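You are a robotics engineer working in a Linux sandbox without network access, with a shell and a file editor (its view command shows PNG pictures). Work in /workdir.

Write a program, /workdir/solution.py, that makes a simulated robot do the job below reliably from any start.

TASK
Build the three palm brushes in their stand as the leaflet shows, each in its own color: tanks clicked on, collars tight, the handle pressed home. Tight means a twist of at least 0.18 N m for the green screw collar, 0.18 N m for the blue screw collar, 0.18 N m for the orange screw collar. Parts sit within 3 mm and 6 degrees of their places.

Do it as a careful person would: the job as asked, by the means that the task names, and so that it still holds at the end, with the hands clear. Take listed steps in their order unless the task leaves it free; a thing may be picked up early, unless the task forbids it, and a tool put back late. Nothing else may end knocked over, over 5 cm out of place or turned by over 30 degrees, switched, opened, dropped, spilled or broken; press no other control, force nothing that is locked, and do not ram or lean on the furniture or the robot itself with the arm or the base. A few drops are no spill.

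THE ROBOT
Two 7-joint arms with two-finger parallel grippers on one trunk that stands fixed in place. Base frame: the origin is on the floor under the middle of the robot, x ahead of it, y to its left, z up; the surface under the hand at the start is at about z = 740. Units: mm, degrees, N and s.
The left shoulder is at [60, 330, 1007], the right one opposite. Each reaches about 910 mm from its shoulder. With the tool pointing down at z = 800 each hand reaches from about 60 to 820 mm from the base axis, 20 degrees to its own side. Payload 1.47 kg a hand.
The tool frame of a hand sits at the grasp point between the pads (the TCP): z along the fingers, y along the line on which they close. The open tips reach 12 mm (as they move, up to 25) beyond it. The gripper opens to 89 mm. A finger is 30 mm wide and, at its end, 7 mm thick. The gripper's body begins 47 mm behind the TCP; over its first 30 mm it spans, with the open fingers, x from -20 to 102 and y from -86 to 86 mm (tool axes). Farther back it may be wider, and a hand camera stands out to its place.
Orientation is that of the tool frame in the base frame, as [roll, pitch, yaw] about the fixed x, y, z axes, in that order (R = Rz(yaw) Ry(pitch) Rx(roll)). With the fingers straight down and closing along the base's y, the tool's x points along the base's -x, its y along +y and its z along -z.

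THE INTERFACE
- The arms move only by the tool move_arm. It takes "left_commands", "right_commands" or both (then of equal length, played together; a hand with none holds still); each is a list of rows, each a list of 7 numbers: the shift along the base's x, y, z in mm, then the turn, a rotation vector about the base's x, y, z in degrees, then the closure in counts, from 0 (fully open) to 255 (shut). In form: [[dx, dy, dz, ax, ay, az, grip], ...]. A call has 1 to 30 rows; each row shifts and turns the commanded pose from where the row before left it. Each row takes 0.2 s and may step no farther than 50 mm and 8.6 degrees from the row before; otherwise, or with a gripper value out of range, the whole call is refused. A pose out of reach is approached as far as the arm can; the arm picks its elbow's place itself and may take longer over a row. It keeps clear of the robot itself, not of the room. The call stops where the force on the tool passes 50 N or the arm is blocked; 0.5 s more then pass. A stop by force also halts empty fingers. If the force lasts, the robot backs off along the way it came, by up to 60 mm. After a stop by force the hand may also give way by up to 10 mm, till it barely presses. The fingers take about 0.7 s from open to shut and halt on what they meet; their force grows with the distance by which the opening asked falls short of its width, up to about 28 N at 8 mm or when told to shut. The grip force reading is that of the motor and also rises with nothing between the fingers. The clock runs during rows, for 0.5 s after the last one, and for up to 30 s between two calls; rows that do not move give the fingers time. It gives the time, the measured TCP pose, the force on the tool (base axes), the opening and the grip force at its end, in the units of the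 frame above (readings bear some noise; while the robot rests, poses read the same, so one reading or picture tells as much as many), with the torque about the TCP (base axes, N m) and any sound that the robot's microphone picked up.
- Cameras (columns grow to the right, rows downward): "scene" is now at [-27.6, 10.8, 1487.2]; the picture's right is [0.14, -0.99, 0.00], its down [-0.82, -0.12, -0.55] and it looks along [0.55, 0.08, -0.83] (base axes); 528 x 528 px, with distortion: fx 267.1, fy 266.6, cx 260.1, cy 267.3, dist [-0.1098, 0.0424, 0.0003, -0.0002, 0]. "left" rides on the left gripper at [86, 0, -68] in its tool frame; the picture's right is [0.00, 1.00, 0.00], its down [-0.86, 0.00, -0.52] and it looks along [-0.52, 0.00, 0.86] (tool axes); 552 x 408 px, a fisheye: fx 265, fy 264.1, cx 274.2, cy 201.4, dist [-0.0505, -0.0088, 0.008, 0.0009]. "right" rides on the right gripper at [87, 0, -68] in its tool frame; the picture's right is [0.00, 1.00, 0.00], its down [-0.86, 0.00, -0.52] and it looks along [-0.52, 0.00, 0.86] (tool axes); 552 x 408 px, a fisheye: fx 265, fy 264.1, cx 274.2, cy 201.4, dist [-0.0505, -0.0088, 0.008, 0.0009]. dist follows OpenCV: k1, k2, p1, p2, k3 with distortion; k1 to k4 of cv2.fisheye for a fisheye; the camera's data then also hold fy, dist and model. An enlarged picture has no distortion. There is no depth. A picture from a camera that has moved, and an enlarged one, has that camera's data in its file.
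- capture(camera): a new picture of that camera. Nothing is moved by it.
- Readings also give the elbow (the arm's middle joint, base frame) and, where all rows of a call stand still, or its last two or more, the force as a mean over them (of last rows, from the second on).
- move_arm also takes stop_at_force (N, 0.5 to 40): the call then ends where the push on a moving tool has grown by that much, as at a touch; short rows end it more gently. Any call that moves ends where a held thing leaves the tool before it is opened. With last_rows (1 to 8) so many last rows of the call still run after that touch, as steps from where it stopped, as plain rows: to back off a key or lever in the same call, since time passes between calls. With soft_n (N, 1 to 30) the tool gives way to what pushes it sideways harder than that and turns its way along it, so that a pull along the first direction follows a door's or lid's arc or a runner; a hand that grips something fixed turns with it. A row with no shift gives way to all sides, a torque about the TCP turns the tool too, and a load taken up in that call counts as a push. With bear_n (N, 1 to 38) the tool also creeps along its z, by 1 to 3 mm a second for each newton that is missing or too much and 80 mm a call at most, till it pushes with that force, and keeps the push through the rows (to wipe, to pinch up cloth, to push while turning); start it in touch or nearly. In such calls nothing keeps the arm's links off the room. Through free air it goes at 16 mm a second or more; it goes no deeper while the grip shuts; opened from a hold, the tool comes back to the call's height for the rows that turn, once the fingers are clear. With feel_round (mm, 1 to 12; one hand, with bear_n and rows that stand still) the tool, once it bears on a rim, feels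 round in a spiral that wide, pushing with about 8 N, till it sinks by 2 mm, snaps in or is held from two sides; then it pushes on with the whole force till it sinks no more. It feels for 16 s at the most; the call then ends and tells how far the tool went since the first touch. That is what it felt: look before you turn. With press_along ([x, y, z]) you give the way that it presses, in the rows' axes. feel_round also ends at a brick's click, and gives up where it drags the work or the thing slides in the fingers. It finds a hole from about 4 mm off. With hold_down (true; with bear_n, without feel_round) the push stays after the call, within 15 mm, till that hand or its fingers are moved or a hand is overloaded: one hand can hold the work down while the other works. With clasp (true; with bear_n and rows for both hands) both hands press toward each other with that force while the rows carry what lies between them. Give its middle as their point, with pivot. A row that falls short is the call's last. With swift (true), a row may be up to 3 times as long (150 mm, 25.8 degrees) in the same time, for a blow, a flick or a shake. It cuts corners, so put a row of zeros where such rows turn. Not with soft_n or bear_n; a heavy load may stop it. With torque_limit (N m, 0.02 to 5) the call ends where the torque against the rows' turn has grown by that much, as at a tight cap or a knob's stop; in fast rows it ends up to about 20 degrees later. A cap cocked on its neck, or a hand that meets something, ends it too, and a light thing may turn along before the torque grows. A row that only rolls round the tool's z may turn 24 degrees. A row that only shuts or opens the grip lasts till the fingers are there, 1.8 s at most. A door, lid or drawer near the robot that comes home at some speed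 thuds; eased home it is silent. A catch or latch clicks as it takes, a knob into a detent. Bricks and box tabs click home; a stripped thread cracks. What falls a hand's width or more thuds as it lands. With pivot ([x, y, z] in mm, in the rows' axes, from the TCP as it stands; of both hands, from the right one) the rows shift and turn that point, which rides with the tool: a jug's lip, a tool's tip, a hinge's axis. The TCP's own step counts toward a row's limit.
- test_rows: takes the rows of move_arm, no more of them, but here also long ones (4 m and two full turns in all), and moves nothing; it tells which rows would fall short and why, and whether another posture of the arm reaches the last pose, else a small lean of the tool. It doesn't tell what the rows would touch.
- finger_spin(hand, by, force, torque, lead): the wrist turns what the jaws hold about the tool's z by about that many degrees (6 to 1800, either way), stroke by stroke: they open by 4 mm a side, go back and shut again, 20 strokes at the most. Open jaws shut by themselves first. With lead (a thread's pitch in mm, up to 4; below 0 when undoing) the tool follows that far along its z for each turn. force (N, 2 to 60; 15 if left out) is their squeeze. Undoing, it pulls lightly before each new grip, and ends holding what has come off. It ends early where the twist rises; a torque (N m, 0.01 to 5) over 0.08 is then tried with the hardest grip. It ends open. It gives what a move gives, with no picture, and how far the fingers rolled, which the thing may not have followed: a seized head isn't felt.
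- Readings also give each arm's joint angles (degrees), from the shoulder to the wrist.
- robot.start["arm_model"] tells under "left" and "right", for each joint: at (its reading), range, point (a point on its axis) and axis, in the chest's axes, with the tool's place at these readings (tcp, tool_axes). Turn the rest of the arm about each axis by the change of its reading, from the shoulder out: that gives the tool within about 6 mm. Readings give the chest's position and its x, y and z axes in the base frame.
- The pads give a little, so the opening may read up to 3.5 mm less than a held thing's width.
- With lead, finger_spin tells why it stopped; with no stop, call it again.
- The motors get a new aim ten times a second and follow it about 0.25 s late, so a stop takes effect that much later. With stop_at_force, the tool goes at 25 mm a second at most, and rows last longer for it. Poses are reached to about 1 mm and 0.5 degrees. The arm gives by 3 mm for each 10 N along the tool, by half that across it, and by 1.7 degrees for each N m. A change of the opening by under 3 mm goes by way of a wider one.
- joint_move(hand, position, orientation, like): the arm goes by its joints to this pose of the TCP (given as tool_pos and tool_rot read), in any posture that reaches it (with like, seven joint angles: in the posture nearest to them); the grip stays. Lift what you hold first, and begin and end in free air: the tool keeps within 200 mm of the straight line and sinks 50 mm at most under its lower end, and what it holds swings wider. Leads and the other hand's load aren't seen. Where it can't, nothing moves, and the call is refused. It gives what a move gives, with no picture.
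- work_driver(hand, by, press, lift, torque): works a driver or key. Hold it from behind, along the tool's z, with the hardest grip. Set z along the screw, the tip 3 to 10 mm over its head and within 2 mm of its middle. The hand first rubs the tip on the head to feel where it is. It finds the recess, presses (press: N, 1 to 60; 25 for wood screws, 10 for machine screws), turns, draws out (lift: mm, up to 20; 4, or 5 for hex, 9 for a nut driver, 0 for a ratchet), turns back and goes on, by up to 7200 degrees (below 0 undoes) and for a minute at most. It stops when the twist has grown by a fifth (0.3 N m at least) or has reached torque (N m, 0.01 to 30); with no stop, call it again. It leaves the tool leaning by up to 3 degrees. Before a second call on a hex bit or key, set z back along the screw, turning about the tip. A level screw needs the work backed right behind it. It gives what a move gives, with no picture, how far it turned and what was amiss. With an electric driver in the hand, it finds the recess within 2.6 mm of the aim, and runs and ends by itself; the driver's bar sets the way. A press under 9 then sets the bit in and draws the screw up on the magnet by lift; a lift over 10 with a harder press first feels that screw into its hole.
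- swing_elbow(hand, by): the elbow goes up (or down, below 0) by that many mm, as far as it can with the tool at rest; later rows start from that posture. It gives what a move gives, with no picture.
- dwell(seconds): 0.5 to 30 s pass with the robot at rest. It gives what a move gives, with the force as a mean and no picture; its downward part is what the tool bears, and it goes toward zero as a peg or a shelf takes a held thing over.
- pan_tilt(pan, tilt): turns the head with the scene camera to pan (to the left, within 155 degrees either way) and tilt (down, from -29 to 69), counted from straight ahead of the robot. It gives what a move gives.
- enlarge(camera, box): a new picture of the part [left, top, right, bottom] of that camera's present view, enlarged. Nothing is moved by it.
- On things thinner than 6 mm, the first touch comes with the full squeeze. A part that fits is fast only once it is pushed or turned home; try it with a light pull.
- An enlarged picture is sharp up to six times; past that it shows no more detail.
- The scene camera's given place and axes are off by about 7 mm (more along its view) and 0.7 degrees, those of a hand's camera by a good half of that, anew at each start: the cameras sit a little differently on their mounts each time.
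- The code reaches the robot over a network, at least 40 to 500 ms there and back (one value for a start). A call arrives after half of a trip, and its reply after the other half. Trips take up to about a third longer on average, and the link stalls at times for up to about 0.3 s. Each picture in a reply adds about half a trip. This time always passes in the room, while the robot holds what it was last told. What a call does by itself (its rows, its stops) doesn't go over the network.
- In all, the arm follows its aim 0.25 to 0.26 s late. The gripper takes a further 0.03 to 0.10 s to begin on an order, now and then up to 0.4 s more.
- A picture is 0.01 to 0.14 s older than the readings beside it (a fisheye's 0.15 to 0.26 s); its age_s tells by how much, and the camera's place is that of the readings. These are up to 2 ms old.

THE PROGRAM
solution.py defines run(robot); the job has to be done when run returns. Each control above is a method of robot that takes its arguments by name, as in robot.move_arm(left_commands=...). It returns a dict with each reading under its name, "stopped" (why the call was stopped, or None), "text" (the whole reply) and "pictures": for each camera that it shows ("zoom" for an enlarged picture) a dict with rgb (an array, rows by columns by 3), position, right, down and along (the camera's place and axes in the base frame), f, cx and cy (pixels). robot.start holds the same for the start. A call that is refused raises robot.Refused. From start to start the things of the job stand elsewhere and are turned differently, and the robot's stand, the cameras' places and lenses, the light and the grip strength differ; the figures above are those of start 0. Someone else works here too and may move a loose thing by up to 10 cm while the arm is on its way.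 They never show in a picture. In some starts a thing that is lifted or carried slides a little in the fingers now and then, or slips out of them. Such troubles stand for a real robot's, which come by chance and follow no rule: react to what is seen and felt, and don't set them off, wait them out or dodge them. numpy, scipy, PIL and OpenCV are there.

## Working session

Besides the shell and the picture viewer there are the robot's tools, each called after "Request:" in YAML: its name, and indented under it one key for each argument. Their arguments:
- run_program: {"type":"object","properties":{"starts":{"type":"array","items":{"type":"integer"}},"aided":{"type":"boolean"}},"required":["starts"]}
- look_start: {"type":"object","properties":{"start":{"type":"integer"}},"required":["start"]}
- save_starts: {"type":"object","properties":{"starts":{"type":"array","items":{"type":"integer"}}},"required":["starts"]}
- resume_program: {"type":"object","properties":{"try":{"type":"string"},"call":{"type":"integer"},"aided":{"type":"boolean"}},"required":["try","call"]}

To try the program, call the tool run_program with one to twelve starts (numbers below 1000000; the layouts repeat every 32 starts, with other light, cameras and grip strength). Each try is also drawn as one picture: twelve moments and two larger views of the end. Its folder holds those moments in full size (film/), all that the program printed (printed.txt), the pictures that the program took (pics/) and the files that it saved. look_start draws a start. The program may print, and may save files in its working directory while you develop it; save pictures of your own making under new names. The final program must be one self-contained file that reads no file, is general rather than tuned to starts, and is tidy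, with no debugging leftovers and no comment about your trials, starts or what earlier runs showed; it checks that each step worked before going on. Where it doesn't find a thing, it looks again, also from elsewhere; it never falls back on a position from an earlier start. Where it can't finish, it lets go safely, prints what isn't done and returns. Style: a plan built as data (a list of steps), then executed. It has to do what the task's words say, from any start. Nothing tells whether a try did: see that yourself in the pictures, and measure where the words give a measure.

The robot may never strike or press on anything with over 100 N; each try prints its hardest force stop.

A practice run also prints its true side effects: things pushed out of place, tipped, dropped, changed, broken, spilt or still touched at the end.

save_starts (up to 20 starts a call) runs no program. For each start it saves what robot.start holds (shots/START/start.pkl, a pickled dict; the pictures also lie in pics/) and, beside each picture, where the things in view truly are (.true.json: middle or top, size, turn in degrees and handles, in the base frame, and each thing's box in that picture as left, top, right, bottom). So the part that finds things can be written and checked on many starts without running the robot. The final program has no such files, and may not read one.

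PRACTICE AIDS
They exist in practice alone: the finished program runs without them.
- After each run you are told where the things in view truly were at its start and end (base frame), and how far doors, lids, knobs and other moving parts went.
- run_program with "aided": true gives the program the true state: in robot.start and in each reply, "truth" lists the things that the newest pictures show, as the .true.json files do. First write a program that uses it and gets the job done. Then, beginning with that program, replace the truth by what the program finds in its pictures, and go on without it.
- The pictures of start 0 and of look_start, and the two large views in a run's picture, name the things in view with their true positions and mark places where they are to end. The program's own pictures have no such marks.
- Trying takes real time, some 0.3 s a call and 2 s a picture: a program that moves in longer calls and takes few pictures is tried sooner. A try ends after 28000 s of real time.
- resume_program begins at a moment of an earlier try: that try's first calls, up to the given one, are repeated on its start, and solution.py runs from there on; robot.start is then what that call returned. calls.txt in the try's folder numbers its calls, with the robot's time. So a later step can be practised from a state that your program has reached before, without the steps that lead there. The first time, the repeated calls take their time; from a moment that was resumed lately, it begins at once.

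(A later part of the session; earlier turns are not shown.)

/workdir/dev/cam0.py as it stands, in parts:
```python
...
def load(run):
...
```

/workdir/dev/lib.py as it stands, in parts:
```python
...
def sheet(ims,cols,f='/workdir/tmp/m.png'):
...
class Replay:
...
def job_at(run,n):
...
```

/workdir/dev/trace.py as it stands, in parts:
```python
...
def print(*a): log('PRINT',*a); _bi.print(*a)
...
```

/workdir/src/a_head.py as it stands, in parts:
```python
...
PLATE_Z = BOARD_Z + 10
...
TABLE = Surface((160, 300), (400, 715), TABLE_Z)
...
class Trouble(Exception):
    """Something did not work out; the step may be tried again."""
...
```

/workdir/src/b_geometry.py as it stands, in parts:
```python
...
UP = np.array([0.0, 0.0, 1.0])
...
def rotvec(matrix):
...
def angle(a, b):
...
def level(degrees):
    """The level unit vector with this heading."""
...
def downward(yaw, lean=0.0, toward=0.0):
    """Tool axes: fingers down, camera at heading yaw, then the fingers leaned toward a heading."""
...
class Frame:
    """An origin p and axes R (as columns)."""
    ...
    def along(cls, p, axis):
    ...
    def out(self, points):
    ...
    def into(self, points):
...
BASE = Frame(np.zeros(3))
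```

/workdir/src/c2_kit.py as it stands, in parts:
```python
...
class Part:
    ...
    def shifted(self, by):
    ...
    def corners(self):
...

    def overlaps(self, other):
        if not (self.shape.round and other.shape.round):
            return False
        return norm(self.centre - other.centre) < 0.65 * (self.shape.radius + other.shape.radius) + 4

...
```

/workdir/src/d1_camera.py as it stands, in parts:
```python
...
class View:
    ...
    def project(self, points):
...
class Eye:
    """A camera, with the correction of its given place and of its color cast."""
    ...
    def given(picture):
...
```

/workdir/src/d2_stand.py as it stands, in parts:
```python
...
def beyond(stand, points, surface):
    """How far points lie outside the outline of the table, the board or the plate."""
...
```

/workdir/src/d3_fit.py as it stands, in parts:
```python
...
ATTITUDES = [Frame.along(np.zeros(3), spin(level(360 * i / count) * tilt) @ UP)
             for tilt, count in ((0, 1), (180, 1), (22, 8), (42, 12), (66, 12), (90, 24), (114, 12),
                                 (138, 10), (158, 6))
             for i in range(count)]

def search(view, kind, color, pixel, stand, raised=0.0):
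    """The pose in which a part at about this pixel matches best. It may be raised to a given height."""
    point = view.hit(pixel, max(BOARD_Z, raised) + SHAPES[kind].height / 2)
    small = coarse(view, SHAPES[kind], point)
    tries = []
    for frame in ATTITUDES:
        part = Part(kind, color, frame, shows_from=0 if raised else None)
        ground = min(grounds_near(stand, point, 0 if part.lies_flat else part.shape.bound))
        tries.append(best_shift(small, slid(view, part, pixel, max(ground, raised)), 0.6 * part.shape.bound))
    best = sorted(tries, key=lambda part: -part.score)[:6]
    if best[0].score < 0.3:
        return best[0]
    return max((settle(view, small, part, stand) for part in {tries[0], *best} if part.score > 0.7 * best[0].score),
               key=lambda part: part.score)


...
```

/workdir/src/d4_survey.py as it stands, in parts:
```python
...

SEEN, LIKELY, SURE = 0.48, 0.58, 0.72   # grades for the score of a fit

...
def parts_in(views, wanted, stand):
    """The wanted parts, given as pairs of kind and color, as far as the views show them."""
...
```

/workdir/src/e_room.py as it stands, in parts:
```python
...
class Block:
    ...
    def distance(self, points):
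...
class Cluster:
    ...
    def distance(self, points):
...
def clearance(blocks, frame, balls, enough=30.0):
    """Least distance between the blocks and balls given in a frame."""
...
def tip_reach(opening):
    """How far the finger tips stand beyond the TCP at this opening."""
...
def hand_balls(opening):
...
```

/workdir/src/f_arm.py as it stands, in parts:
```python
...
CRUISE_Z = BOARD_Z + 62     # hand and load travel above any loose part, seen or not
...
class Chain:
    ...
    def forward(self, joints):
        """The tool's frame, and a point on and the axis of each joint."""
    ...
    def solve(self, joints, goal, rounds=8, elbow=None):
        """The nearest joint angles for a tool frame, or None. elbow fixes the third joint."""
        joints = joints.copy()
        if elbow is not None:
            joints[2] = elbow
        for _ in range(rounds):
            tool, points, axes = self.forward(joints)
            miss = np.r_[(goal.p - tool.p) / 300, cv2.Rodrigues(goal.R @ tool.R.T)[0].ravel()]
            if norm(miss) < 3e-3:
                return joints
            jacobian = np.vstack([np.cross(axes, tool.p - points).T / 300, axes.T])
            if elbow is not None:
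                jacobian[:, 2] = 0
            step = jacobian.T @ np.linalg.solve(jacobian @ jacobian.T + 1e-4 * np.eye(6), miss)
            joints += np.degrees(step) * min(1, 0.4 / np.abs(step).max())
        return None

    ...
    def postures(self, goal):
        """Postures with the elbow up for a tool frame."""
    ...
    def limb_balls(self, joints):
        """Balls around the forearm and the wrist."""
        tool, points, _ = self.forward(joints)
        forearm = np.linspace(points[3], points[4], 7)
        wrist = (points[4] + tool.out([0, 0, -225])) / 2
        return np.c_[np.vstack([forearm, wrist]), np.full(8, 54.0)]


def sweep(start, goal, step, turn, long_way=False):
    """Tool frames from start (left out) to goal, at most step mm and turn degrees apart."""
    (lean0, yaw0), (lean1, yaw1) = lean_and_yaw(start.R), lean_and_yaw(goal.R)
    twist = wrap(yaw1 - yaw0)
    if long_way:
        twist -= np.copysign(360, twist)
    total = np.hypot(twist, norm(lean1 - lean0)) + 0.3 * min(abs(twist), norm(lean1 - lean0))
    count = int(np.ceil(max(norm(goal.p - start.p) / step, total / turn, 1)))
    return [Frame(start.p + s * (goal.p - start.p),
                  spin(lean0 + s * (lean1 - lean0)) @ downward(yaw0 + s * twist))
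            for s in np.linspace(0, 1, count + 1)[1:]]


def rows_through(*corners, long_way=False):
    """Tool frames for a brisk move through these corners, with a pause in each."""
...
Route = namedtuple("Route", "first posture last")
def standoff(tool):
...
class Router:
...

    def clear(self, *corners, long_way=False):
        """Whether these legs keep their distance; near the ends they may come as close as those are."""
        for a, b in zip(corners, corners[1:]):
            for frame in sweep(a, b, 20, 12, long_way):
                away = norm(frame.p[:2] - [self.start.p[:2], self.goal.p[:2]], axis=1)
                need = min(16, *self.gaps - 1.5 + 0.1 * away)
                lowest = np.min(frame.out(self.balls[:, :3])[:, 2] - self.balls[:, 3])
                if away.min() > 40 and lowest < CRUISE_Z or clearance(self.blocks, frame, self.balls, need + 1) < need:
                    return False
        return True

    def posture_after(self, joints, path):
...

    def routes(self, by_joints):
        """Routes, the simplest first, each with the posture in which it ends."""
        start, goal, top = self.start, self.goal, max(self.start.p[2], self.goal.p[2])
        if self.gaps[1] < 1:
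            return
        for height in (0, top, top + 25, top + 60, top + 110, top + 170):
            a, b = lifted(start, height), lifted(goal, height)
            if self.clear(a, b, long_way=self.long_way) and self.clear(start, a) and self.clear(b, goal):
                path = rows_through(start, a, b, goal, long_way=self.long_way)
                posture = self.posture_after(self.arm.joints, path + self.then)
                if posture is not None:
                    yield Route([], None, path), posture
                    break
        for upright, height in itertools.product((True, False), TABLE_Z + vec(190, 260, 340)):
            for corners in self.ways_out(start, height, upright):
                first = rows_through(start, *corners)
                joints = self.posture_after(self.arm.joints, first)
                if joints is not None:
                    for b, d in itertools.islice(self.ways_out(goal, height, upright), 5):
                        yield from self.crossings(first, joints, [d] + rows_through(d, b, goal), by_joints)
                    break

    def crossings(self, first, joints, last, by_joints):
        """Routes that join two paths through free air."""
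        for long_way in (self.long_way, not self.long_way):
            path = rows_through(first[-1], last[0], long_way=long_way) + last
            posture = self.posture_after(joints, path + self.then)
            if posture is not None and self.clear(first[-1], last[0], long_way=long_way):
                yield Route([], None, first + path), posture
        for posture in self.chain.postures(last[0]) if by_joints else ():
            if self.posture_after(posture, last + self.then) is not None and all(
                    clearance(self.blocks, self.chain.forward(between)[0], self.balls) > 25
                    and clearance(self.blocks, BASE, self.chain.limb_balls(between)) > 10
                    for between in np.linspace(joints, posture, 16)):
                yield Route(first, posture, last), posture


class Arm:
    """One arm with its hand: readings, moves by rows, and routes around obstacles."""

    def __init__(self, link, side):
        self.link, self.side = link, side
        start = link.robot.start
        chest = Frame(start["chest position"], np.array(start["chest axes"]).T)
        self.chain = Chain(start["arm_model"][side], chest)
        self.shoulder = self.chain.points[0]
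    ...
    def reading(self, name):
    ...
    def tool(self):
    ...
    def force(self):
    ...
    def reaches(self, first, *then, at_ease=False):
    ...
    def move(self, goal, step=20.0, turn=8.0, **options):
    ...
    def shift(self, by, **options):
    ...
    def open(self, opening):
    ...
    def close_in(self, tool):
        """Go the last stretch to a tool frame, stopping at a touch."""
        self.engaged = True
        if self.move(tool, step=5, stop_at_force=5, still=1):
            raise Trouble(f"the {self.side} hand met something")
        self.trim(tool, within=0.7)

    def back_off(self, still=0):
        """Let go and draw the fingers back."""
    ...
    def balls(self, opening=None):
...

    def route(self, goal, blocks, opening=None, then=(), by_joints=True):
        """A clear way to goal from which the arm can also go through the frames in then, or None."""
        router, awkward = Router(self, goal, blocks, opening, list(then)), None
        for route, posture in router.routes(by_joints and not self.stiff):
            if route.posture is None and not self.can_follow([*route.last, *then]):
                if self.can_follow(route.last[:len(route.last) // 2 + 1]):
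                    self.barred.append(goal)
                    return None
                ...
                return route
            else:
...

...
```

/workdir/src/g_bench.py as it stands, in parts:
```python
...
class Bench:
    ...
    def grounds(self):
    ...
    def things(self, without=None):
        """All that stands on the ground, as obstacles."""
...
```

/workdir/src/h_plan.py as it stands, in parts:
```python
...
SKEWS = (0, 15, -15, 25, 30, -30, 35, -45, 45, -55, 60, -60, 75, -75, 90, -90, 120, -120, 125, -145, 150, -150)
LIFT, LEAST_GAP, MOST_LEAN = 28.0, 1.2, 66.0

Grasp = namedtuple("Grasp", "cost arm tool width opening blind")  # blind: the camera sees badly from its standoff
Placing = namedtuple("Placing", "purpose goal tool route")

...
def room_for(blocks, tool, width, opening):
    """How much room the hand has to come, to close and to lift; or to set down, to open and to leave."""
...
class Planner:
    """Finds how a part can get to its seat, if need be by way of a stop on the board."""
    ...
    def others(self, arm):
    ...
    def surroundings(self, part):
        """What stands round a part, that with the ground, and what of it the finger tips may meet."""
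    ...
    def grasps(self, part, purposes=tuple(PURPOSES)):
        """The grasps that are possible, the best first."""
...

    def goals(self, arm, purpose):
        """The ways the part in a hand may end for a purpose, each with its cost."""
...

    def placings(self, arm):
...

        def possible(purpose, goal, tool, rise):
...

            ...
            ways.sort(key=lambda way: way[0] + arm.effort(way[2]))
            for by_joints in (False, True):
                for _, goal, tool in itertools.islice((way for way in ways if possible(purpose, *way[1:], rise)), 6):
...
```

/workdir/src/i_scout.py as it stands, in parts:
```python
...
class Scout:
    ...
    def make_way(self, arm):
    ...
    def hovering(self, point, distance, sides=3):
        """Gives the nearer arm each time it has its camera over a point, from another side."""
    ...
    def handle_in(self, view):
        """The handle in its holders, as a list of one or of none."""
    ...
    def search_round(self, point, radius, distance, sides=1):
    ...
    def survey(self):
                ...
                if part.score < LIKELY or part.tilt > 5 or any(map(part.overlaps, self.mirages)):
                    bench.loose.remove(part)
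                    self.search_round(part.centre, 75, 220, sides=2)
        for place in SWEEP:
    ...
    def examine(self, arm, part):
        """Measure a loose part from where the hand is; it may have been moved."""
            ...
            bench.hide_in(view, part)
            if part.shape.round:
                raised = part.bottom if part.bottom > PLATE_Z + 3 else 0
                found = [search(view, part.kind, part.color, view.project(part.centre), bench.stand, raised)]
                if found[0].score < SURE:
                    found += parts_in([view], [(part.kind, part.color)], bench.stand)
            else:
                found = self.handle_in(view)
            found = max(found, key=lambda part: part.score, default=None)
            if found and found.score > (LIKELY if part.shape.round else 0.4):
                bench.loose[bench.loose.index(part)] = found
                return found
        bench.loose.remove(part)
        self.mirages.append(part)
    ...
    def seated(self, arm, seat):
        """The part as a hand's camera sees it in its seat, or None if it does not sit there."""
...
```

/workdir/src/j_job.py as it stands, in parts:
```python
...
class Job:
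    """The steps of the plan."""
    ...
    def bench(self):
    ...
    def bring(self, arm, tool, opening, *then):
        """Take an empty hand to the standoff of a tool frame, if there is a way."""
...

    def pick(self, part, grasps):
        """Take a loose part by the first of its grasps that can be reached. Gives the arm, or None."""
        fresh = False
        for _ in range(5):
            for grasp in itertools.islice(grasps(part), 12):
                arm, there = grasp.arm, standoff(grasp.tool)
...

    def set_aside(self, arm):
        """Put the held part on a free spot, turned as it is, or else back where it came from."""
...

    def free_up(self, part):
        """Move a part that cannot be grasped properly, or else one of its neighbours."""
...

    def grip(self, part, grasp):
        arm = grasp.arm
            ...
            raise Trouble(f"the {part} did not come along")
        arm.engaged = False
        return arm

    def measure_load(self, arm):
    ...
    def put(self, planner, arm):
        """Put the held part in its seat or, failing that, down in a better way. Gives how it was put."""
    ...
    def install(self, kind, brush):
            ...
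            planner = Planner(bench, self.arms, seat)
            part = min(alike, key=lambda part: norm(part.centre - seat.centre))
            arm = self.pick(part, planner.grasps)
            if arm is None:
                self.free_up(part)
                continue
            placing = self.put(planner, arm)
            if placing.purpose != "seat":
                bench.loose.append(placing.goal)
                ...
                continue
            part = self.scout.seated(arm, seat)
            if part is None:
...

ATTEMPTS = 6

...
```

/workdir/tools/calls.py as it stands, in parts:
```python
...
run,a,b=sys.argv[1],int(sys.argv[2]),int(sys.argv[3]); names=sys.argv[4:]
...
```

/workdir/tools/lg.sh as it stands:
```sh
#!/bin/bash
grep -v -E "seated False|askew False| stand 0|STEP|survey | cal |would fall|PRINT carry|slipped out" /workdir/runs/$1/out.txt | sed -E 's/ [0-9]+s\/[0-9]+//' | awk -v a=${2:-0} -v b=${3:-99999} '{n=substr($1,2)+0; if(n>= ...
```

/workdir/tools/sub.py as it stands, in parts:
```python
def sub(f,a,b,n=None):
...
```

```bash
cd /workdir && tools/lg.sh 023_start6 370 570 120 | grep -v "found 1"; echo; tools/lg.sh 023_start9 80 130 110| grep -v "found 1"; tools/lg.sh 023_start9 440 520 110| grep -v "found 1"; cat tools/show.py; python3 tools/show.py 023_start2 170 173 176 214 023_start1 204 -s 380
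```

```text
#394  seated True blue head 0.80 [608.7 44.3 779.9] t0.4 (err -0.3 -0.7 -0.1 t0) off [ 0.  -0.  -0.1] free -0.49 0.33
#397  examine left red valve 0.93 [391.5 273.9 751.0] t0.0 (err -0.5 -0.1 -0.0 t0) moved 0.26 0.01
#401  grip left lean 0 skew 0 cost 19 w 13.5 f 27.5
#404  CHAOS dropped red valve row 8 of 10 [607.8  44.3 863. ] 0.1
#429  seated True blue head 0.80 [608.6 44.2 780.0] t0.3 (err -0.4 -0.8 0.0 t0) off [-0.1 -0.1  0. ] free -0.31 0.37
#434  found 2 missing []
#440  examine left red valve 0.91 [531.9 128.8 758.9] t89.5 (err -0.1 -0.2 -0.1 t90) moved 0.39 0.2
#445  grip left lean 0 skew 90 cost 239 w 14.3 f 27.8
#448  held red valve 0.64 [662.6 365.0 787.9] t89.3 (err -0.4 0.0 -0.1 t90) slid [-0.  -0.1 -3.2] [0.  0.6 0.1]
#448 PRINT put in the valve of the blue brush: there is no place for the red valve
#455  set_aside [659.  365.3 842.6]
#463  examine left red valve 0.93 [601.1 265.0 763.0] t0.0 (err 0.1 -1.0 -0.0 t0) moved 0.92 0.02
#469  grip left lean 0 skew 0 cost 23 w 14.0 f 28.2
#472  CHAOS dropped red valve row 7 of 7 [609.1  44.3 863.6] 0.0
#500  seated True blue head 0.80 [608.7 44.0 780.1] t0.3 (err -0.3 -1.0 0.1 t0) off [ 0.  -0.2  0.1] free -0.21 0.39
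#503  examine left red valve 0.89 [663.0 364.1 758.9] t89.4 (err -0.0 -0.9 -0.1 t90) moved 1.37 0.18
#505    ! ['stopped in row 10 (left hand): the arm was blocked (forearm on something outside); the commanded pose is now
#505  grip left lean 64 skew 25 cost 159 w 34.7 f 0.0
#505 PRINT put in the valve of the orange brush: the left hand met something
#531  seated True orange head 0.84 [608.7 -42.5 780.1] t0.3 (err -0.3 -0.5 0.1 t0) off [ 0.1 -0.1  0.1] free -0.34 0.43
#534  examine left red valve 0.90 [663.1 363.9 759.0] t89.4 (err -0.9 -0.1 -0.0 t90) moved 0.3 0.03
#536    ! ['stopped in row 10 (left hand): the arm was blocked (forearm on something outside); the commanded pose is now
#536  grip left lean 64 skew 25 cost 159 w 34.5 f 0.1
#536 PRINT put in the valve of the orange brush: the left hand met something
#564  seated True orange head 0.83 [608.7 -42.5 780.1] t0.3 (err -0.3 -0.5 0.1 t0) off [0.1 0.  0.1] free -0.16 0.44
#568  examine left red valve 0.90 [663.2 363.8 758.9] t89.4 (err -0.8 -0.2 -0.1 t90) moved 0.2 0.08
#570    ! ['stopped in row 10 (left hand): the arm was blocked (forearm on something outside); the commanded pose is now
#570  grip left lean 64 skew 25 cost 159 w 35.1 f 0.1
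#570 PRINT put in the valve of the orange brush: the left hand met something

#90  examine right None moved None None
#90 PRINT put in the head of the green brush: the green head is not where it was
#125  examine left green head 0.64 [686.7 46.9 766.4] t25.1 (err 0.7 0.9 -0.6 t25) moved 0.7 3.99
#129  grip left lean 5 skew 30 cost 43 w 54.5 f 27.4
#441  examine right red valve 0.90 [412.1 178.7 758.9] t89.6 (err -0.9 -0.3 -0.1 t90) moved 0.85 1.0
#448  grip right lean 60 skew 30 cost 192 w 13.4 f 27.5
#451  held red valve 0.59 [613.8 176.2 794.3] t5.6 (err -0.2 0.2 5.3 t0) slid [ 2.1  0.1 -3.8] [-0.2 -5.5 -0.1
#451 PRINT put in the valve of the green brush: there is no place for the red valve
#459  set_aside [574.9 158.  839.1]
#482  seated True green head 0.84 [556.8 81.5 780.0] t0.3 (err -0.2 -0.5 -0.0 t0) off [-0.1 -0.  -0. ] free -0
#487  examine left red valve 0.97 [612.8 195.2 763.0] t0.0 (err -0.2 0.2 -0.0 t0) moved 5.4 5.57
#492  grip left lean 0 skew 0 cost 23 w 13.8 f 28.3
#495  CHAOS dropped red valve row 3 of 5 [555.7  81.3 863.3] 0.2
#520  seated True green head 0.83 [556.7 81.4 780.0] t0.3 (err -0.3 -0.6 -0.0 t0) off [-0.  -0.1 -0. ] free -0
# show.py run n1 n2 ... [-z zoom] : kept views with the found (or expected) part drawn
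exec(open('/workdir/dev/lib.py').read())
a=sys.argv[1:]; z=1.5; size=400
if '-z' in a: i=a.index('-z'); z=float(a[i+1]); del a[i:i+2]
if '-s' in a: i=a.index('-s'); size=int(a[i+1]); del a[i:i+2]
ims=[]
for x in a:
    if not x.isdigit(): V={v.d['n']:v for v in views('/workdir/runs/'+x)}; continue
    v=V[int(x)]; p=rich(v.d.get('found')) or rich(v.d.get('part')); im=bgr(v)
    cv2.drawContours(im,cv2.findContours(v.hidden,cv2.RETR_LIST,1)[0],-1,(0,0,255),1)
    ps=[p] if p else bench_of(v).loose if v.d['bench'] else []
    ims.append(label(draw(v,ps,z if p else None,size,im),f"{x} {v.d['tag']} {p and round(p.score,2)}"))
sheet(ims,min(len(ims),1600//size))
```

View /workdir/tmp/m.png

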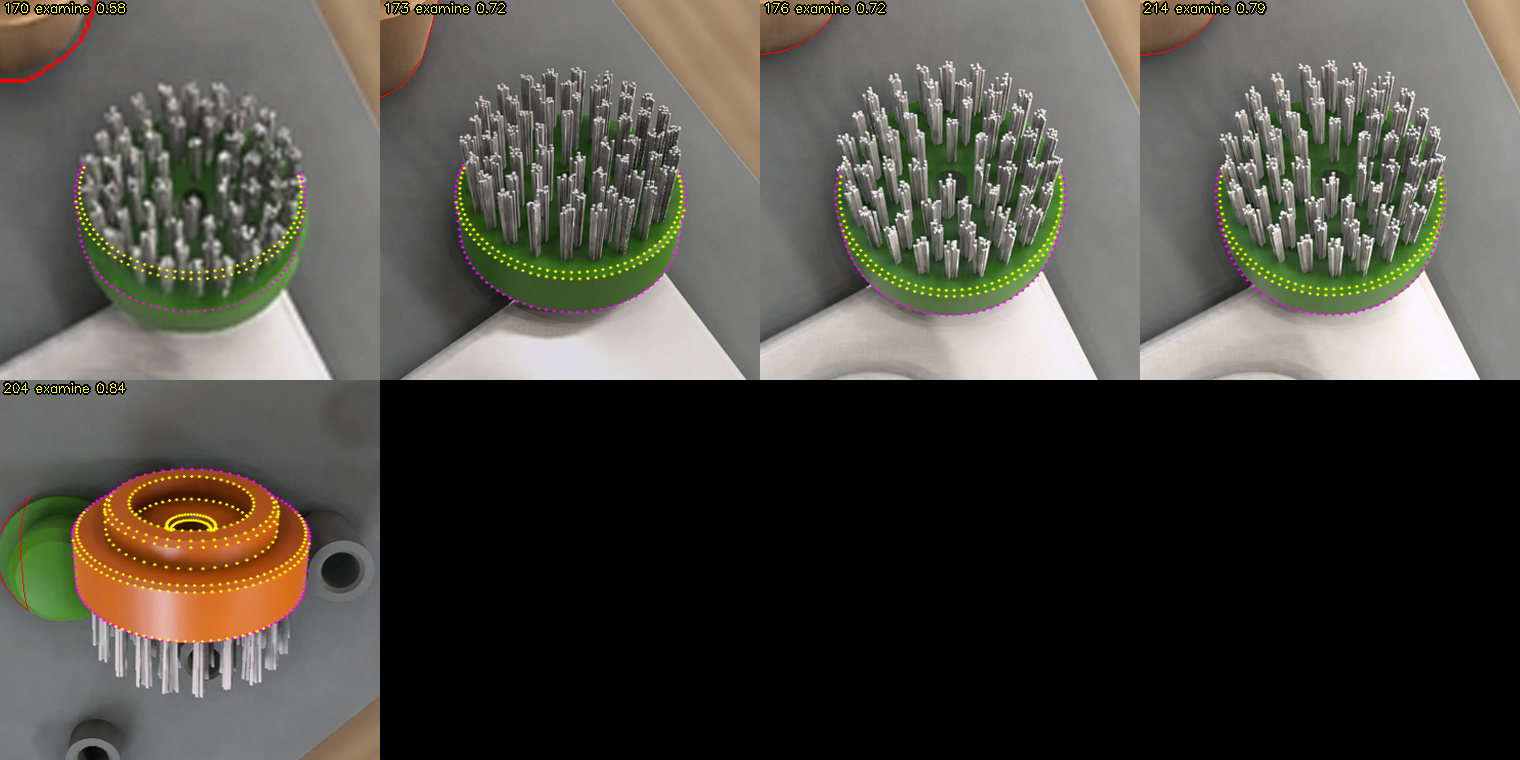

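```bash
cd /workdir && python3 tools/calls.py 023_start6 501 507 | cut -c1-250; python3 - <<'EOF'
exec(open('/workdir/dev/lib.py').read())
j=job_at('023_start6',505); a=j.arms[0]; print(a.joints,a.tool.p,a.tool.axis,a.reading('elbow')); t,p,ax=a.chain.forward(a.joints); print(p); L=j.bench.leaflet; print(L.p,L.yaw); print(L.into(a.chain.limb_balls(a.joints)[:,:3]), clearance(j.bench.things()[:1],BASE,a.chain.limb_balls(a.joints),100), clearance(j.bench.things()[:1],a.tool,hand_balls(34),100))
EOF
tools/lg.sh 023_start9 60 92; grep " survey " runs/023_start9/out.txt | head -2 | cut -c1-900;  python3 tools/calls.py 023_start9 84 88 "green brush"| cut -c1-250
```

```text
502 635.1 l 18 d -13.4 316.1 -99.2 -0.9 -64.3 26.7 g 156 swif=True | p 584.3 367.2 806.5 F -0.8 0.8 -0.4 T 0.01 w 34.7 
503 look left
504 636.4 l 1 d -0.6 -1 -0.9 0 -0.2 -0.1 g 156 | p 584.4 366.2 805.7 F -0.4 0.3 -0.1 T 0.01 w 34.7 
505 639.6 l 14 d 58.6 -0.9 -28 0 0 0 g 156 stop=5 | p 606.6 362.5 796.7 F 1 -1.4 0.1 T -0.02 w 34.7 stopped in row 10 (left hand): the arm was blocked (forearm on something outside); the commanded pose is now the measured one
506 641.0 l 4 d -58.3 1 28.8 0 0 0 g 156 | p 548.1 363.6 825.5 F 0.1 -0.2 -0.5 T 0.01 w 34.7 
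507 642.5 l 3 d 0 0 104.5 0 0 0 g 156 swif=True | p 546.8 363.7 930.1 F -0.3 0.4 0.3 T 0.02 w 34.7 
[-43.5  53.2  39.8 141.2  -0.7 -65.5 -35. ] [606.6 362.5 796.7] [ 0.9 -0.  -0.4] [271.9, 482.8, 1150.5]
[[  60.   330.  1007. ]
 [  60.   330.  1007. ]
 [ 230.2  491.5 1182.5]
 [ 270.9  483.8 1150.2]
 [ 357.   322.8  850.2]
 [ 357.   322.8  850.2]
 [ 472.4  364.3  863.1]]
[818.   34.2 740. ] 11.03229782414256
[[-588.1  545.9  160.7]
 [-557.4  516.9  120.2]
 [-526.7  487.8   79.8]
 [-496.   458.7   39.3]
 [-465.4  429.6   -1.2]
 [-434.7  400.6  -41.7]
 [-404.   371.5  -82.1]
 [-389.9  387.9  -49.1]] 100 100
#66  found 18 missing []
#69  found 1 missing []
#72  found 1 missing []
#78  found 1 missing []
#83  found 1 missing []
#86  found 1 missing []
#90  examine right None moved None None
#90 PRINT put in the head of the green brush: the green head is not where it was
#62 75s/80 STEP survey the parts cpu 6
#86 134s/187  survey wood handle 0.70 [519.5 -354.8 817.0] t0.3; green tank 0.69 [517.8 316.1 776.0] t0.0 (err -0.2 0.1 0.0 t0); white plunger 0.67 [483.8 -141.9 772.0] t0.0 (err -0.2 0.1 0.0 t0); green collar 0.62 [623.7 -365.4 760.0] t0.0 (err -0.3 0.6 0.0 t0); orange head 0.85 [348.1 293.9 764.9] t19.5 (err 0.1 -0.1 -0.1 t19); green head 0.86 [686.1 46.3 766.4] t25.1 (err 0.1 0.3 -0.6 t25)
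85 133.9 r 6 d -10 143.3 -0.1 0 0 12.2 g 2 swif=True | p 677.3 -59.1 897.6 F -0.6 0.5 -0.1 T 0.01 w 88.7  ('686 46 767', 25, 47.0)
86 look right
88 138.8 r 6 d 9 94.2 -44.3 7.8 -3.4 -10.7 g 43 swif=True | p 686.4 36.8 852.7 F 0.2 -0.2 0.3 T -0.02 w 74.1  ('686 46 767', 25, 47.0)
```

```bash
cd /workdir && python3 tools/show.py 023_start9 89 125 451 023_start6 448 -s 380 && cp tmp/m.png tmp/m1.png && cat src/d1_camera.py && python3 - <<'EOF'
exec(open('/workdir/dev/lib.py').read())
ims=[]
for s in (0,1,2,3):
    r=Replay(); r.start=pickle.load(open(f'/workdir/shots/{s}/start.pkl','rb')); job=Job(r); d=r.start['pictures']['scene']; cam=Eye.given(d)
    im=cv2.resize(np.ascontiguousarray(d['rgb'][...,::-1]),None,fx=1.5,fy=1.5)
    K=np.array([[d['f'],0,d['cx']],[0,d['f'],d['cy']],[0,0,1]])
    for a in job.arms:
        t,p,ax=a.chain.forward(a.joints)
        for col,B in (((0,0,255),a.chain.limb_balls(a.joints)),((0,200,0),np.array([[*p[4]+50*ax[5],45]])),((255,0,0),np.array([[*p[4]-50*ax[5],45]]))):
            for b in B:
                q=cam.into(b[:3]); u=cv2.projectPoints(q[None],np.zeros(3),np.zeros(3),K,np.array(d['dist'],float))[0].ravel()*1.5
                cv2.circle(im,tuple(map(int,u)),int(1.5*b[3]*d['f']/q[2]),col,1)
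    ims.append(im[100:560])
sheet(ims,2)
j=job_at('023_start6',505); a=j.arms[0]; print(a.chain.forward(a.joints)[2][5])
EOF
```

```text
# ------------------------------------------------------------------ cameras

# Hue, its tolerance, and the least and the greatest saturation. Tanks are pale.
PAINTS = {
    "red": (357, 12, 0.4, 1.1), "white": (0, 200, -0.1, 0.2), "wood": (35, 9, 0.3, 0.8),
    "green": (100, 25, 0.45, 1.1), "pale green": (92, 25, 0.15, 0.75),
    "blue": (217, 18, 0.45, 1.1), "pale blue": (213, 22, 0.14, 0.65),
    "orange": (22, 11, 0.6, 1.1), "pale orange": (27, 11, 0.25, 0.8),
}
TABLE_PAINTS = ("pale orange", "wood")
DIRECTIONS, MARGIN = 12, 65
CROSS = cv2.getStructuringElement(cv2.MORPH_CROSS, (3, 3))


class View:
    """An enlarged picture with the true frame of its camera."""

    def __init__(self, picture, camera, gains):
        self.camera = camera
        self.f, self.centre = picture["f"], vec(picture["cx"], picture["cy"])
        self.raw = np.asarray(picture["rgb"])
        self.gains = gains
        self.hidden = np.zeros(self.raw.shape[:2], np.uint8)
        self.paints = {}

    @cached_property
    def rgb(self):
        balanced = self.raw.astype(np.float32) * (self.gains / self.gains.min()).astype(np.float32)
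        return cv2.GaussianBlur(np.minimum(balanced / 255, 1), (0, 0), 0.8)

    @cached_property
    def hsv(self):
        return cv2.split(cv2.cvtColor(self.rgb, cv2.COLOR_RGB2HSV))

    def reduced(self, factor):
        """The same view with fewer pixels."""
        if factor > 0.8:
            return self
        size = round(len(self.raw) * factor)
        factor = size / len(self.raw)
        cx, cy = (self.centre + 0.5) * factor - 0.5
        rgb, hidden = (cv2.resize(image, None, fx=factor, fy=factor, interpolation=cv2.INTER_AREA)
                       for image in (self.raw, self.hidden))
        view = View(dict(rgb=rgb, f=self.f * factor, cx=cx, cy=cy), self.camera, self.gains)
        view.hidden = hidden
        return view

    def project(self, points):
        local = self.camera.into(points)
        return local[..., :2] / np.maximum(local[..., 2:], 1) * self.f + self.centre

    def rays(self, pixels):
        flat = (np.asarray(pixels, float) - self.centre) / self.f
        return unit(np.concatenate([flat, np.ones_like(flat[..., :1])], axis=-1)) @ self.camera.R.T

    def hit(self, pixels, z):
        """Where the rays of these pixels meet the level z."""
        rays = self.rays(pixels)
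        return self.camera.p + rays * (z - self.camera.p[2]) / np.minimum(rays[..., 2:], -1e-3)

    def scale(self, point):
        """Pixels per mm at a point."""
        return self.f / max(self.camera.into(point)[2], 20)

    def shows(self, pixels, border=3):
        rows, columns = self.hidden.shape
        inside = np.all((pixels >= border) & (pixels <= vec(columns, rows) - 1 - border), axis=-1)
        return inside & (sample(self.hidden, pixels) == 0)

    def hide(self, points, margin=3):
        """Leave out the part of the picture that the hull of these points covers."""
        cover(self.hidden, self.project(points), 255, margin)

    def hue_near(self, color, within):
        return np.abs(wrap(self.hsv[0] - PAINTS[color][0])) < within

    def paint(self, name):
        """From 0 to 1, how much each pixel looks like this paint."""
        if name not in self.paints:
            (hue, saturation, value), (middle, tolerance, low, high) = self.hsv, PAINTS[name]
            darkest = min(1.15 * np.quantile(value, 0.3), 0.8) if name == "white" else 0.08
            self.paints[name] = (ramp(tolerance - np.abs(wrap(hue - middle)), 4) * ramp(value - darkest, 0.1)
                                 * ramp(saturation - low, 0.1) * ramp(high - saturation, 0.1))
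        return self.paints[name]

    @cached_property
    def tone(self):
        """The picture on a scale where steps count alike in light and in shade."""
        return np.log(self.rgb + 0.15)

    @cached_property
    def gradient(self):
        """Strength and direction of the edge at each pixel."""
        dx, dy = (cv2.Sobel(self.tone, cv2.CV_32F, *order, scale=1 / 8) for order in ((1, 0), (0, 1)))
        xx, yy, xy = (np.sum(product, axis=2) for product in (dx * dx, dy * dy, dx * dy))
        return np.sqrt(np.hypot(xx - yy, 2 * xy)), np.arctan2(2 * xy, xx - yy) / 2

    @cached_property
    def grain(self):
        return max(0.012, 2.5 * float(np.median(self.gradient[0])))

    @cached_property
    def edge_maps(self):
        """For faint and for bold edges, and for each direction: whether one runs nearby, from 0 to 1."""
        strength, direction = self.gradient
        crest = strength / cv2.dilate(strength + 1e-6, np.ones((5, 5)))
        facing = [np.minimum(1.5 * crest, 1) * cv2.pow(np.cos(direction - np.pi * i / DIRECTIONS), 14)
                  for i in range(DIRECTIONS)]
        return self.padded(*(cv2.dilate(way * strength ** 2 / (strength ** 2 + least ** 2), CROSS)
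                             for least in (self.grain, self.grain + 0.02) for way in facing))

    @cached_property
    def shown_map(self):
        return self.padded(np.float32(1))

    def paint_map(self, name):
        if (name, MARGIN) not in self.paints:
            self.paints[name, MARGIN] = self.padded(self.paint(name))
        return self.paints[name, MARGIN]

    def padded(self, *layers):
        """Maps that are 0 where the picture is hidden, and in a margin round it."""
        return np.array([np.pad(layer * (self.hidden == 0), MARGIN) for layer in layers], np.float32)


def patches(maps, layers, pixels, span):
    """The values of padded maps round each pixel: every second one, span of them each way."""
    windows = np.lib.stride_tricks.sliding_window_view(maps, (4 * span + 1,) * 2, axis=(1, 2))[..., ::2, ::2]
    x, y = np.clip(np.round(pixels).astype(int) + MARGIN - 2 * span, 0, np.array(windows.shape[2:0:-1]) - 1).T
    return windows[layers, y, x].reshape(len(pixels), (2 * span + 1) ** 2)


def cover(image, pixels, value, margin):
    """Fill the hull of these pixels, and a margin round it."""
    hull = cv2.convexHull(np.clip(pixels, -5000, 5000).astype(np.int32))
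    cv2.fillConvexPoly(image, hull, value)
    cv2.polylines(image, [hull], True, value, 2 * margin + 1)


def ramp(x, width):
    return np.clip(x / width + 0.5, 0, 1).astype(np.float32)


def sample(image, pixels):
    """Bilinear values of an image at pixels of any shape."""
    pixels = np.asarray(pixels, np.float32)
    if pixels.size == 0:
        return np.zeros(pixels.shape[:-1] + image.shape[2:], image.dtype)
    grid = pixels.reshape(len(pixels) if pixels.ndim > 1 else 1, -1, 2)
    values = cv2.remap(image, grid, None, cv2.INTER_LINEAR, borderMode=cv2.BORDER_REPLICATE)
    return values.reshape(pixels.shape[:-1] + image.shape[2:])


class Eye:
    """A camera, with the correction of its given place and of its color cast."""

    def __init__(self, link, name, lens):
        self.link, self.name, self.lens = link, name, lens
        self.correction = Frame(np.zeros(3))    # in the camera's axes
        self.offset = np.zeros(3)               # in the base's axes
        self.gains = np.ones(3)

    @staticmethod
    def given(picture):
        axes = np.array([picture["right"], picture["down"], picture["along"]]).T
        return Frame(picture["position"], Rotation.from_matrix(axes).as_matrix())

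    def pixel(self, local):
        """Where points given in the camera's axes lie in its plain picture."""
        lens = self.lens
        flat = local[:, :2] / np.maximum(local[:, 2:], 1)
        r = np.maximum(norm(flat, axis=1, keepdims=True), 1e-9)
        k = lens.get("dist", np.zeros(4))
        if lens.get("model") == "fisheye":
            a = np.arctan(r)
            flat = flat / r * a * (1 + k[0] * a ** 2 + k[1] * a ** 4 + k[2] * a ** 6 + k[3] * a ** 8)
        else:
            flat = flat * (1 + k[0] * r ** 2 + k[1] * r ** 4)
        return flat * vec(lens["f"], lens.get("fy", lens["f"])) + vec(lens["cx"], lens["cy"])

    def look(self, camera, point, radius):
        """An enlarged view of what lies within radius of a point, the camera being about here."""
        local = camera.into(point)
        pixels = self.pixel(local + radius * np.array([[1, 0, 0], [-1, 0, 0], [0, 1, 0], [0, -1, 0]]))
        rows, columns = np.shape(self.lens["rgb"])[:2]
        low, high = pixels.min(axis=0), pixels.max(axis=0)
        half = np.clip((high - low).max() / 2, columns / 13, min(rows, columns) / 2)
        middle = np.clip((low + high) / 2, half, vec(columns, rows) - half)
        box = np.r_[middle - half, middle + half].round().astype(int).tolist()
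        picture = self.link("enlarge", camera=self.name, box=box)["pictures"]["zoom"]
        return View(picture, self.given(picture).shifted(self.offset) @ self.correction, self.gains)
[-0.2  0.8 -0.5]
```

View /workdir/tmp/m1.png

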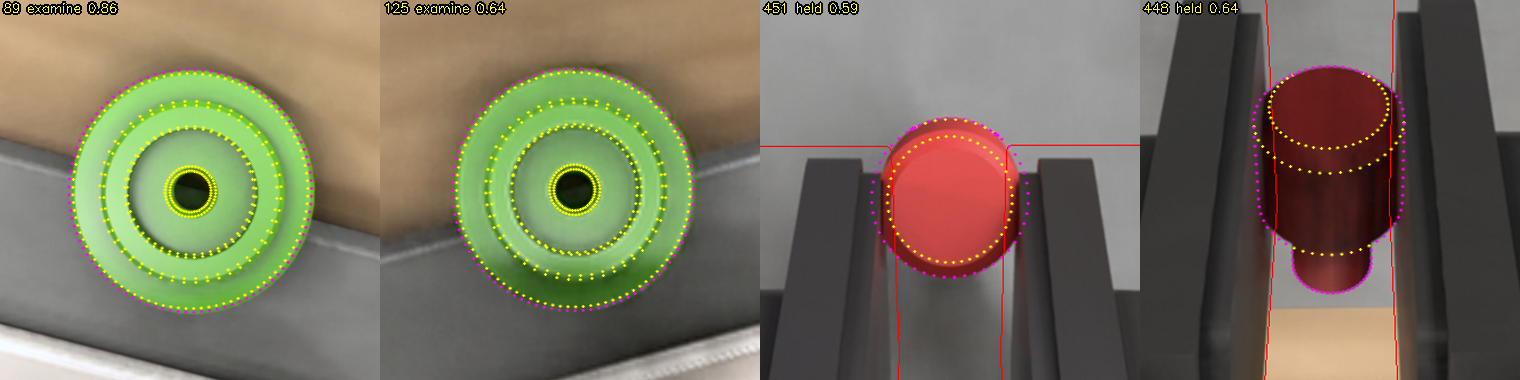

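View /workdir/tmp/m.png

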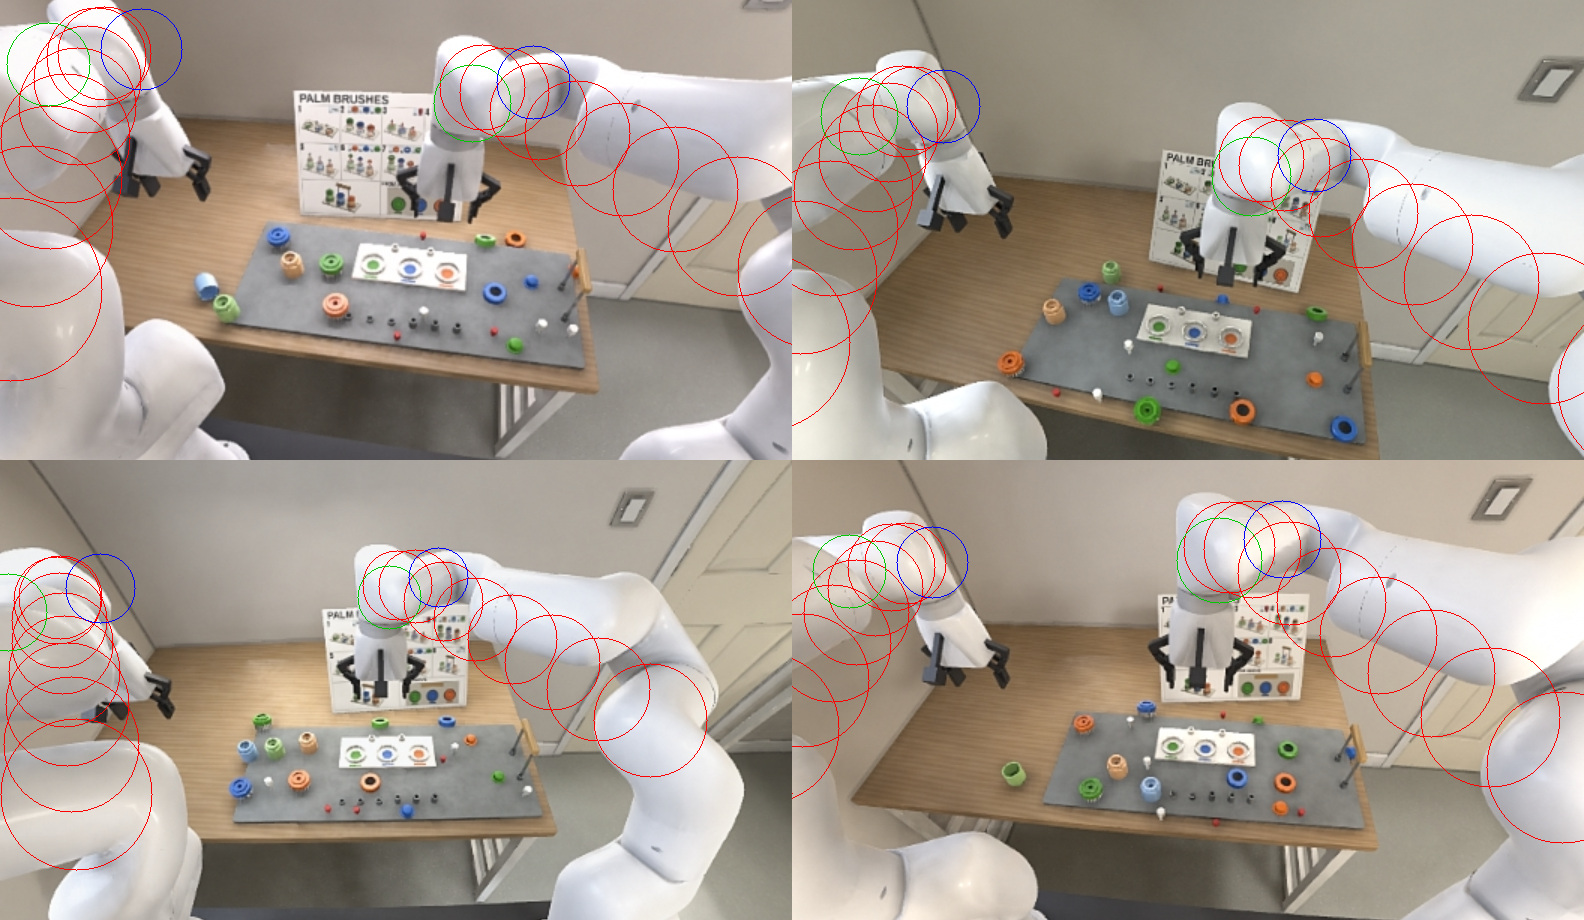

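```bash
cd /workdir && python3 - <<'EOF'
exec(open('tools/sub.py').read())
# forearm
between('src/f_arm.py','''        tool, points, _ = self.forward(joints)
        forearm''','def sweep(','''        tool, points, axes = self.forward(joints)
        elbow, wrist = points[3:5]
        back = axes[4] * np.sign(axes[4] @ (elbow - wrist))
        middles = np.vstack([np.linspace(elbow, wrist, 7), (wrist + tool.out([0, 0, -225])) / 2, wrist + 42 * axes[5],
                             np.linspace(wrist - 50 * axes[5], wrist + 300 * back, 5)])
        return np.c_[middles, np.full(len(middles), 54.0)]


''')
# crossings by rows along a joint-space line
between('src/f_arm.py','        for posture in self.chain.postures(last[0]) if by_joints','class Arm:','''        for posture in self.chain.postures(last[0]):
            ending = self.posture_after(posture, last + self.then)
            between = np.linspace(joints, posture, int(np.abs(posture - joints).sum() / 18) + 6)
            frames = [self.chain.forward(angles)[0] for angles in between]
            if ending is None or not all(clearance(self.blocks, frame, self.balls) > 25 and self.flies_high(frame)
                                         and clearance(self.blocks, BASE, self.chain.limb_balls(angles)) > 10
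                                         for frame, angles in zip(frames, between)):
                continue
            if self.arm.load or self.arm.stiff:
                ending = self.posture_after(joints, frames + last + self.then)
                if ending is not None:
                    yield Route([], None, first + frames + last), ending
            else:
                yield Route(first, posture, last), posture


''')
sub('src/f_arm.py','def crossings(self, first, joints, last, by_joints):','def crossings(self, first, joints, last):')
sub('src/f_arm.py','rows_through(d, b, goal), by_joints)','rows_through(d, b, goal))')
sub('src/f_arm.py','def routes(self, by_joints):','def routes(self):')
sub('src/f_arm.py','then=(), by_joints=True):','then=()):')
sub('src/f_arm.py','router.routes(by_joints and not self.stiff)','router.routes()')
sub('src/f_arm.py','''                lowest = np.min(frame.out(self.balls[:, :3])[:, 2] - self.balls[:, 3])
                if away.min() > 40 and lowest < CRUISE_Z or clearance(self.blocks, frame, self.balls, need + 1) < need:
''','''                if (away.min() > 40 and not self.flies_high(frame)
                        or clearance(self.blocks, frame, self.balls, need + 1) < need):
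''')
sub('src/f_arm.py','''    def clear(self, *corners''','''    def flies_high(self, frame):
        return np.min(frame.out(self.balls[:, :3])[:, 2] - self.balls[:, 3]) >= CRUISE_Z

    def clear(self, *corners''')
between('src/h_plan.py','            for by_joints in',None,'''            for _, goal, tool in itertools.islice((way for way in ways if possible(purpose, *way[1:], rise)), 8):
                route = arm.route(tool.shifted(UP * rise), blocks + self.others(arm), then=(tool, standoff(tool)))
                if route:
                    yield Placing(purpose, goal, tool, route)
''')
# drags
sub('src/h_plan.py','''Grasp = namedtuple("Grasp", "cost arm tool width opening blind")  # blind: the camera sees badly from its standoff
''','''Grasp = namedtuple("Grasp", [
    "cost", "arm", "tool", "width", "opening",
    "blind",    # whether the camera sees badly from its standoff
    "way",      # how the hand moves first with the part
], defaults=[UP * LIFT])
''')
sub('src/h_plan.py','''    def goals(self''','''    def drags(self, part):
        """Ways to set the shut finger tips on top of a part and to drag it into the open."""
        things, blocks, _ = self.surroundings(part)
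        walls = things + [ground for ground in self.bench.grounds() if ground.frame.p[2] + 18 > part.bottom]
        crest = part.corners[part.corners[:, 2] > part.corners[:, 2].max() - 0.5].mean(axis=0)

        def freedom(bearing):
            points = part.centre + np.linspace(0, DRAG * level(bearing), 8)
            return np.sqrt(np.clip(np.min([wall.distance(points) for wall in walls], axis=0), 0, 40)).sum()

        for bearing in sorted(self.bench.stand.yaw + np.arange(0, 360, 10), key=freedom, reverse=True)[:12]:
            way = DRAG * level(bearing)
            if beyond(self.bench.stand, part.centre + way, TABLE) > -40:
                continue
            for lean, turn, y, arm in itertools.product((0, 30, 55), (0, 180), (0, 2.5, -2.5, 5, -5), self.arms):
                edge = np.sign(lean) * (13 if turn else -13)
                tool = Frame(crest, downward(bearing + turn, lean, bearing + 180)) @ Frame([edge, y, -tip_reach(0)])
                if (all(room_for(blocks, tool.shifted(share * way), 0, 0) > 0.8 for share in np.linspace(0, 1, 6))
                        and arm.reaches(standoff(tool), tool, tool.shifted(way), at_ease=True)):
                    yield Grasp(0, arm, tool, 0, 0, True, way)

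    def goals(self''')
sub('src/h_plan.py','LIFT, LEAST_GAP, MOST_LEAN = 28.0, 1.2, 66.0','LIFT, DRAG, LEAST_GAP, MOST_LEAN = 28.0, 36.0, 1.2, 66.0')
between('src/j_job.py','    def pick(self','    def set_aside(','''    def approach(self, part, grasps):
        """Go to the first grasp of a loose part that can be reached. Gives the part as seen there and the grasp."""
        for looks in itertools.count():
            options, nearest = itertools.tee(itertools.islice(grasps(part), 12))
            for grasp in nearest if looks else ():
                there, here = standoff(grasp.tool), grasp.arm.aim
                if norm(there.p - here.p) < 15 and norm(rotvec(there.R @ here.R.T)) < 20:
                    return part, grasp
            for grasp in options:
                arm = grasp.arm
                if grasp.blind and not looks:
                    arm = next(self.scout.hovering(part.centre, 200), arm)
                    break
                self.scout.make_way(arm)
                if self.bring(arm, grasp.tool, grasp.opening, grasp.tool.shifted(grasp.way)):
                    if grasp.blind or looks > 2:
                        return part, grasp
                    break
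            else:
                return part, None
            part = self.scout.examine(arm, part)

''')
between('src/j_job.py','    def free_up(self','    def grip(','''    def drag(self, part, grasp):
        """Press lightly on a part and pull it along."""
        arm = grasp.arm
        arm.close_in(grasp.tool.shifted(UP * 3))
        unloaded = arm.force[2]
        for _ in range(10):
            if arm.force[2] < unloaded + 2:
                arm.shift(-UP * 0.7, still=3)
        arm.shift(grasp.way, step=4, stop_at_force=7)
        arm.shift(UP * 5, still=3)
        arm.back_off()
        self.bench.loose.remove(part)
        self.scout.search_round(part.centre + grasp.way, 90, 220, sides=2)

    def free_up(self, part):
        """Move a part that cannot be grasped properly, or else one of its neighbours."""
        bench = self.bench
        near = sorted(bench.loose, key=lambda other: norm(other.centre - part.centre))
        for other in [other for other in near if other.shape.round and norm(other.centre - part.centre) < 110]:
            planner = Planner(bench, self.arms, other)
            other, grasp = self.approach(other, planner.any_grasps)
            if grasp:
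                self.grip(other, grasp)
                return self.set_aside(grasp.arm)
            other, grasp = self.approach(other, planner.drags)
            if grasp:
                return self.drag(other, grasp)
        bench.loose = [other for other in bench.loose if not other.overlaps(part)]
        self.scout.mirages.append(part)
        raise Trouble(f"there is no way to grasp the {part}")

''')
sub('src/j_job.py','''        arm.engaged = False
        return arm
''','''        arm.engaged = False
''')
sub('src/j_job.py','''            part = min(alike, key=lambda part: norm(part.centre - seat.centre))
            arm = self.pick(part, planner.grasps)
            if arm is None:
                self.free_up(part)
                continue
            placing = self.put(planner, arm)
''','''            part = min(alike, key=lambda part: norm(part.centre - seat.centre) + 5 * part.tilt)
            part, grasp = self.approach(part, planner.grasps)
            if grasp is None:
                self.free_up(part)
                continue
            self.grip(part, grasp)
            placing = self.put(planner, grasp.arm)
''')
sub('src/j_job.py','part = self.scout.seated(arm, seat)','part = self.scout.seated(grasp.arm, seat)')
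sub('src/j_job.py','''        for _ in range(5):
            seat = bench''','''        for _ in range(7):
            seat = bench''')
sub('src/j_job.py','ATTEMPTS = 6','ATTEMPTS = 8')
sub('src/f_arm.py','''        if self.move(tool, step=5, stop_at_force=5, still=1):
''','''        if self.move(tool, step=5, stop_at_force=5, still=1):
            self.barred.append(standoff(tool))
''')
between('src/i_scout.py','''            if part.shape.round:
                raised''','''        bench.loose.remove(part)
        self.mirages''','''            if part.shape.round:
                raised = part.bottom if part.bottom > PLATE_Z + 3 else 0
                found = [search(view, part.kind, part.color, view.project(part.centre), bench.stand, raised, [part.frame])]
                if found[0].score < SURE:
                    found += parts_in([view], [(part.kind, part.color)], bench.stand)
            else:
                found = self.handle_in(view)
            found = max(found, key=lambda seen: seen.score + 0.05 * seen.matches(part), default=None)
            if found and found.score > (CONFIRMED if found.matches(part) or not part.shape.round else LIKELY):
                bench.loose[bench.loose.index(part)] = found
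                return found
''')
sub('src/d4_survey.py','SEEN, LIKELY, SURE = 0.48, 0.58, 0.72   # grades for the score of a fit','''# Grades for the score of a fit; the lowest is enough for a part that is seen where it was expected.
CONFIRMED, SEEN, LIKELY, SURE = 0.42, 0.48, 0.58, 0.72''')
sub('src/c2_kit.py','''    def overlaps(self''','''    def matches(self, other):
        return norm(self.centre - other.centre) < 3 and angle(self.frame.axis, other.frame.axis) < 8

    def overlaps(self''')
sub('src/d3_fit.py','def search(view, kind, color, pixel, stand, raised=0.0):','def search(view, kind, color, pixel, stand, raised=0.0, guesses=()):')
sub('src/d3_fit.py','for frame in ATTITUDES:','for frame in [*ATTITUDES, *guesses]:')
EOF
timeout 500 python3 dev/mock.py -v 18 2>&1 | tail -32 | head -12 | cut -c1-150 & timeout 100 python3 dev/mock.py -v -hard 23 > tmp/mk1.txt 2>&1; wait; head -16 tmp/mk1.txt
```

```text
  912 wood handle tilt 0 right lean 15 skew 15 cost 34 cpu 51
  930 wood handle tilt 0 right lean 15 skew 15 cost 34 cpu 53
put in the handle: the wood handle could not be set upright
  953 wood handle tilt 0 right lean 15 skew 15 cost 34 cpu 54
  971 wood handle tilt 0 right lean 15 skew 15 cost 34 cpu 56
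  989 wood handle tilt 0 right lean 15 skew 15 cost 34 cpu 57
  1007 wood handle tilt 0 right lean 15 skew 15 cost 34 cpu 59
  1025 wood handle tilt 0 right lean 15 skew 15 cost 34 cpu 60
  1043 wood handle tilt 0 right lean 15 skew 15 cost 34 cpu 61
  1061 wood handle tilt 0 right lean 15 skew 15 cost 34 cpu 63
put in the handle: the wood handle could not be set upright
  1084 wood handle tilt 0 right lean 15 skew 15 cost 34 cpu 64
```

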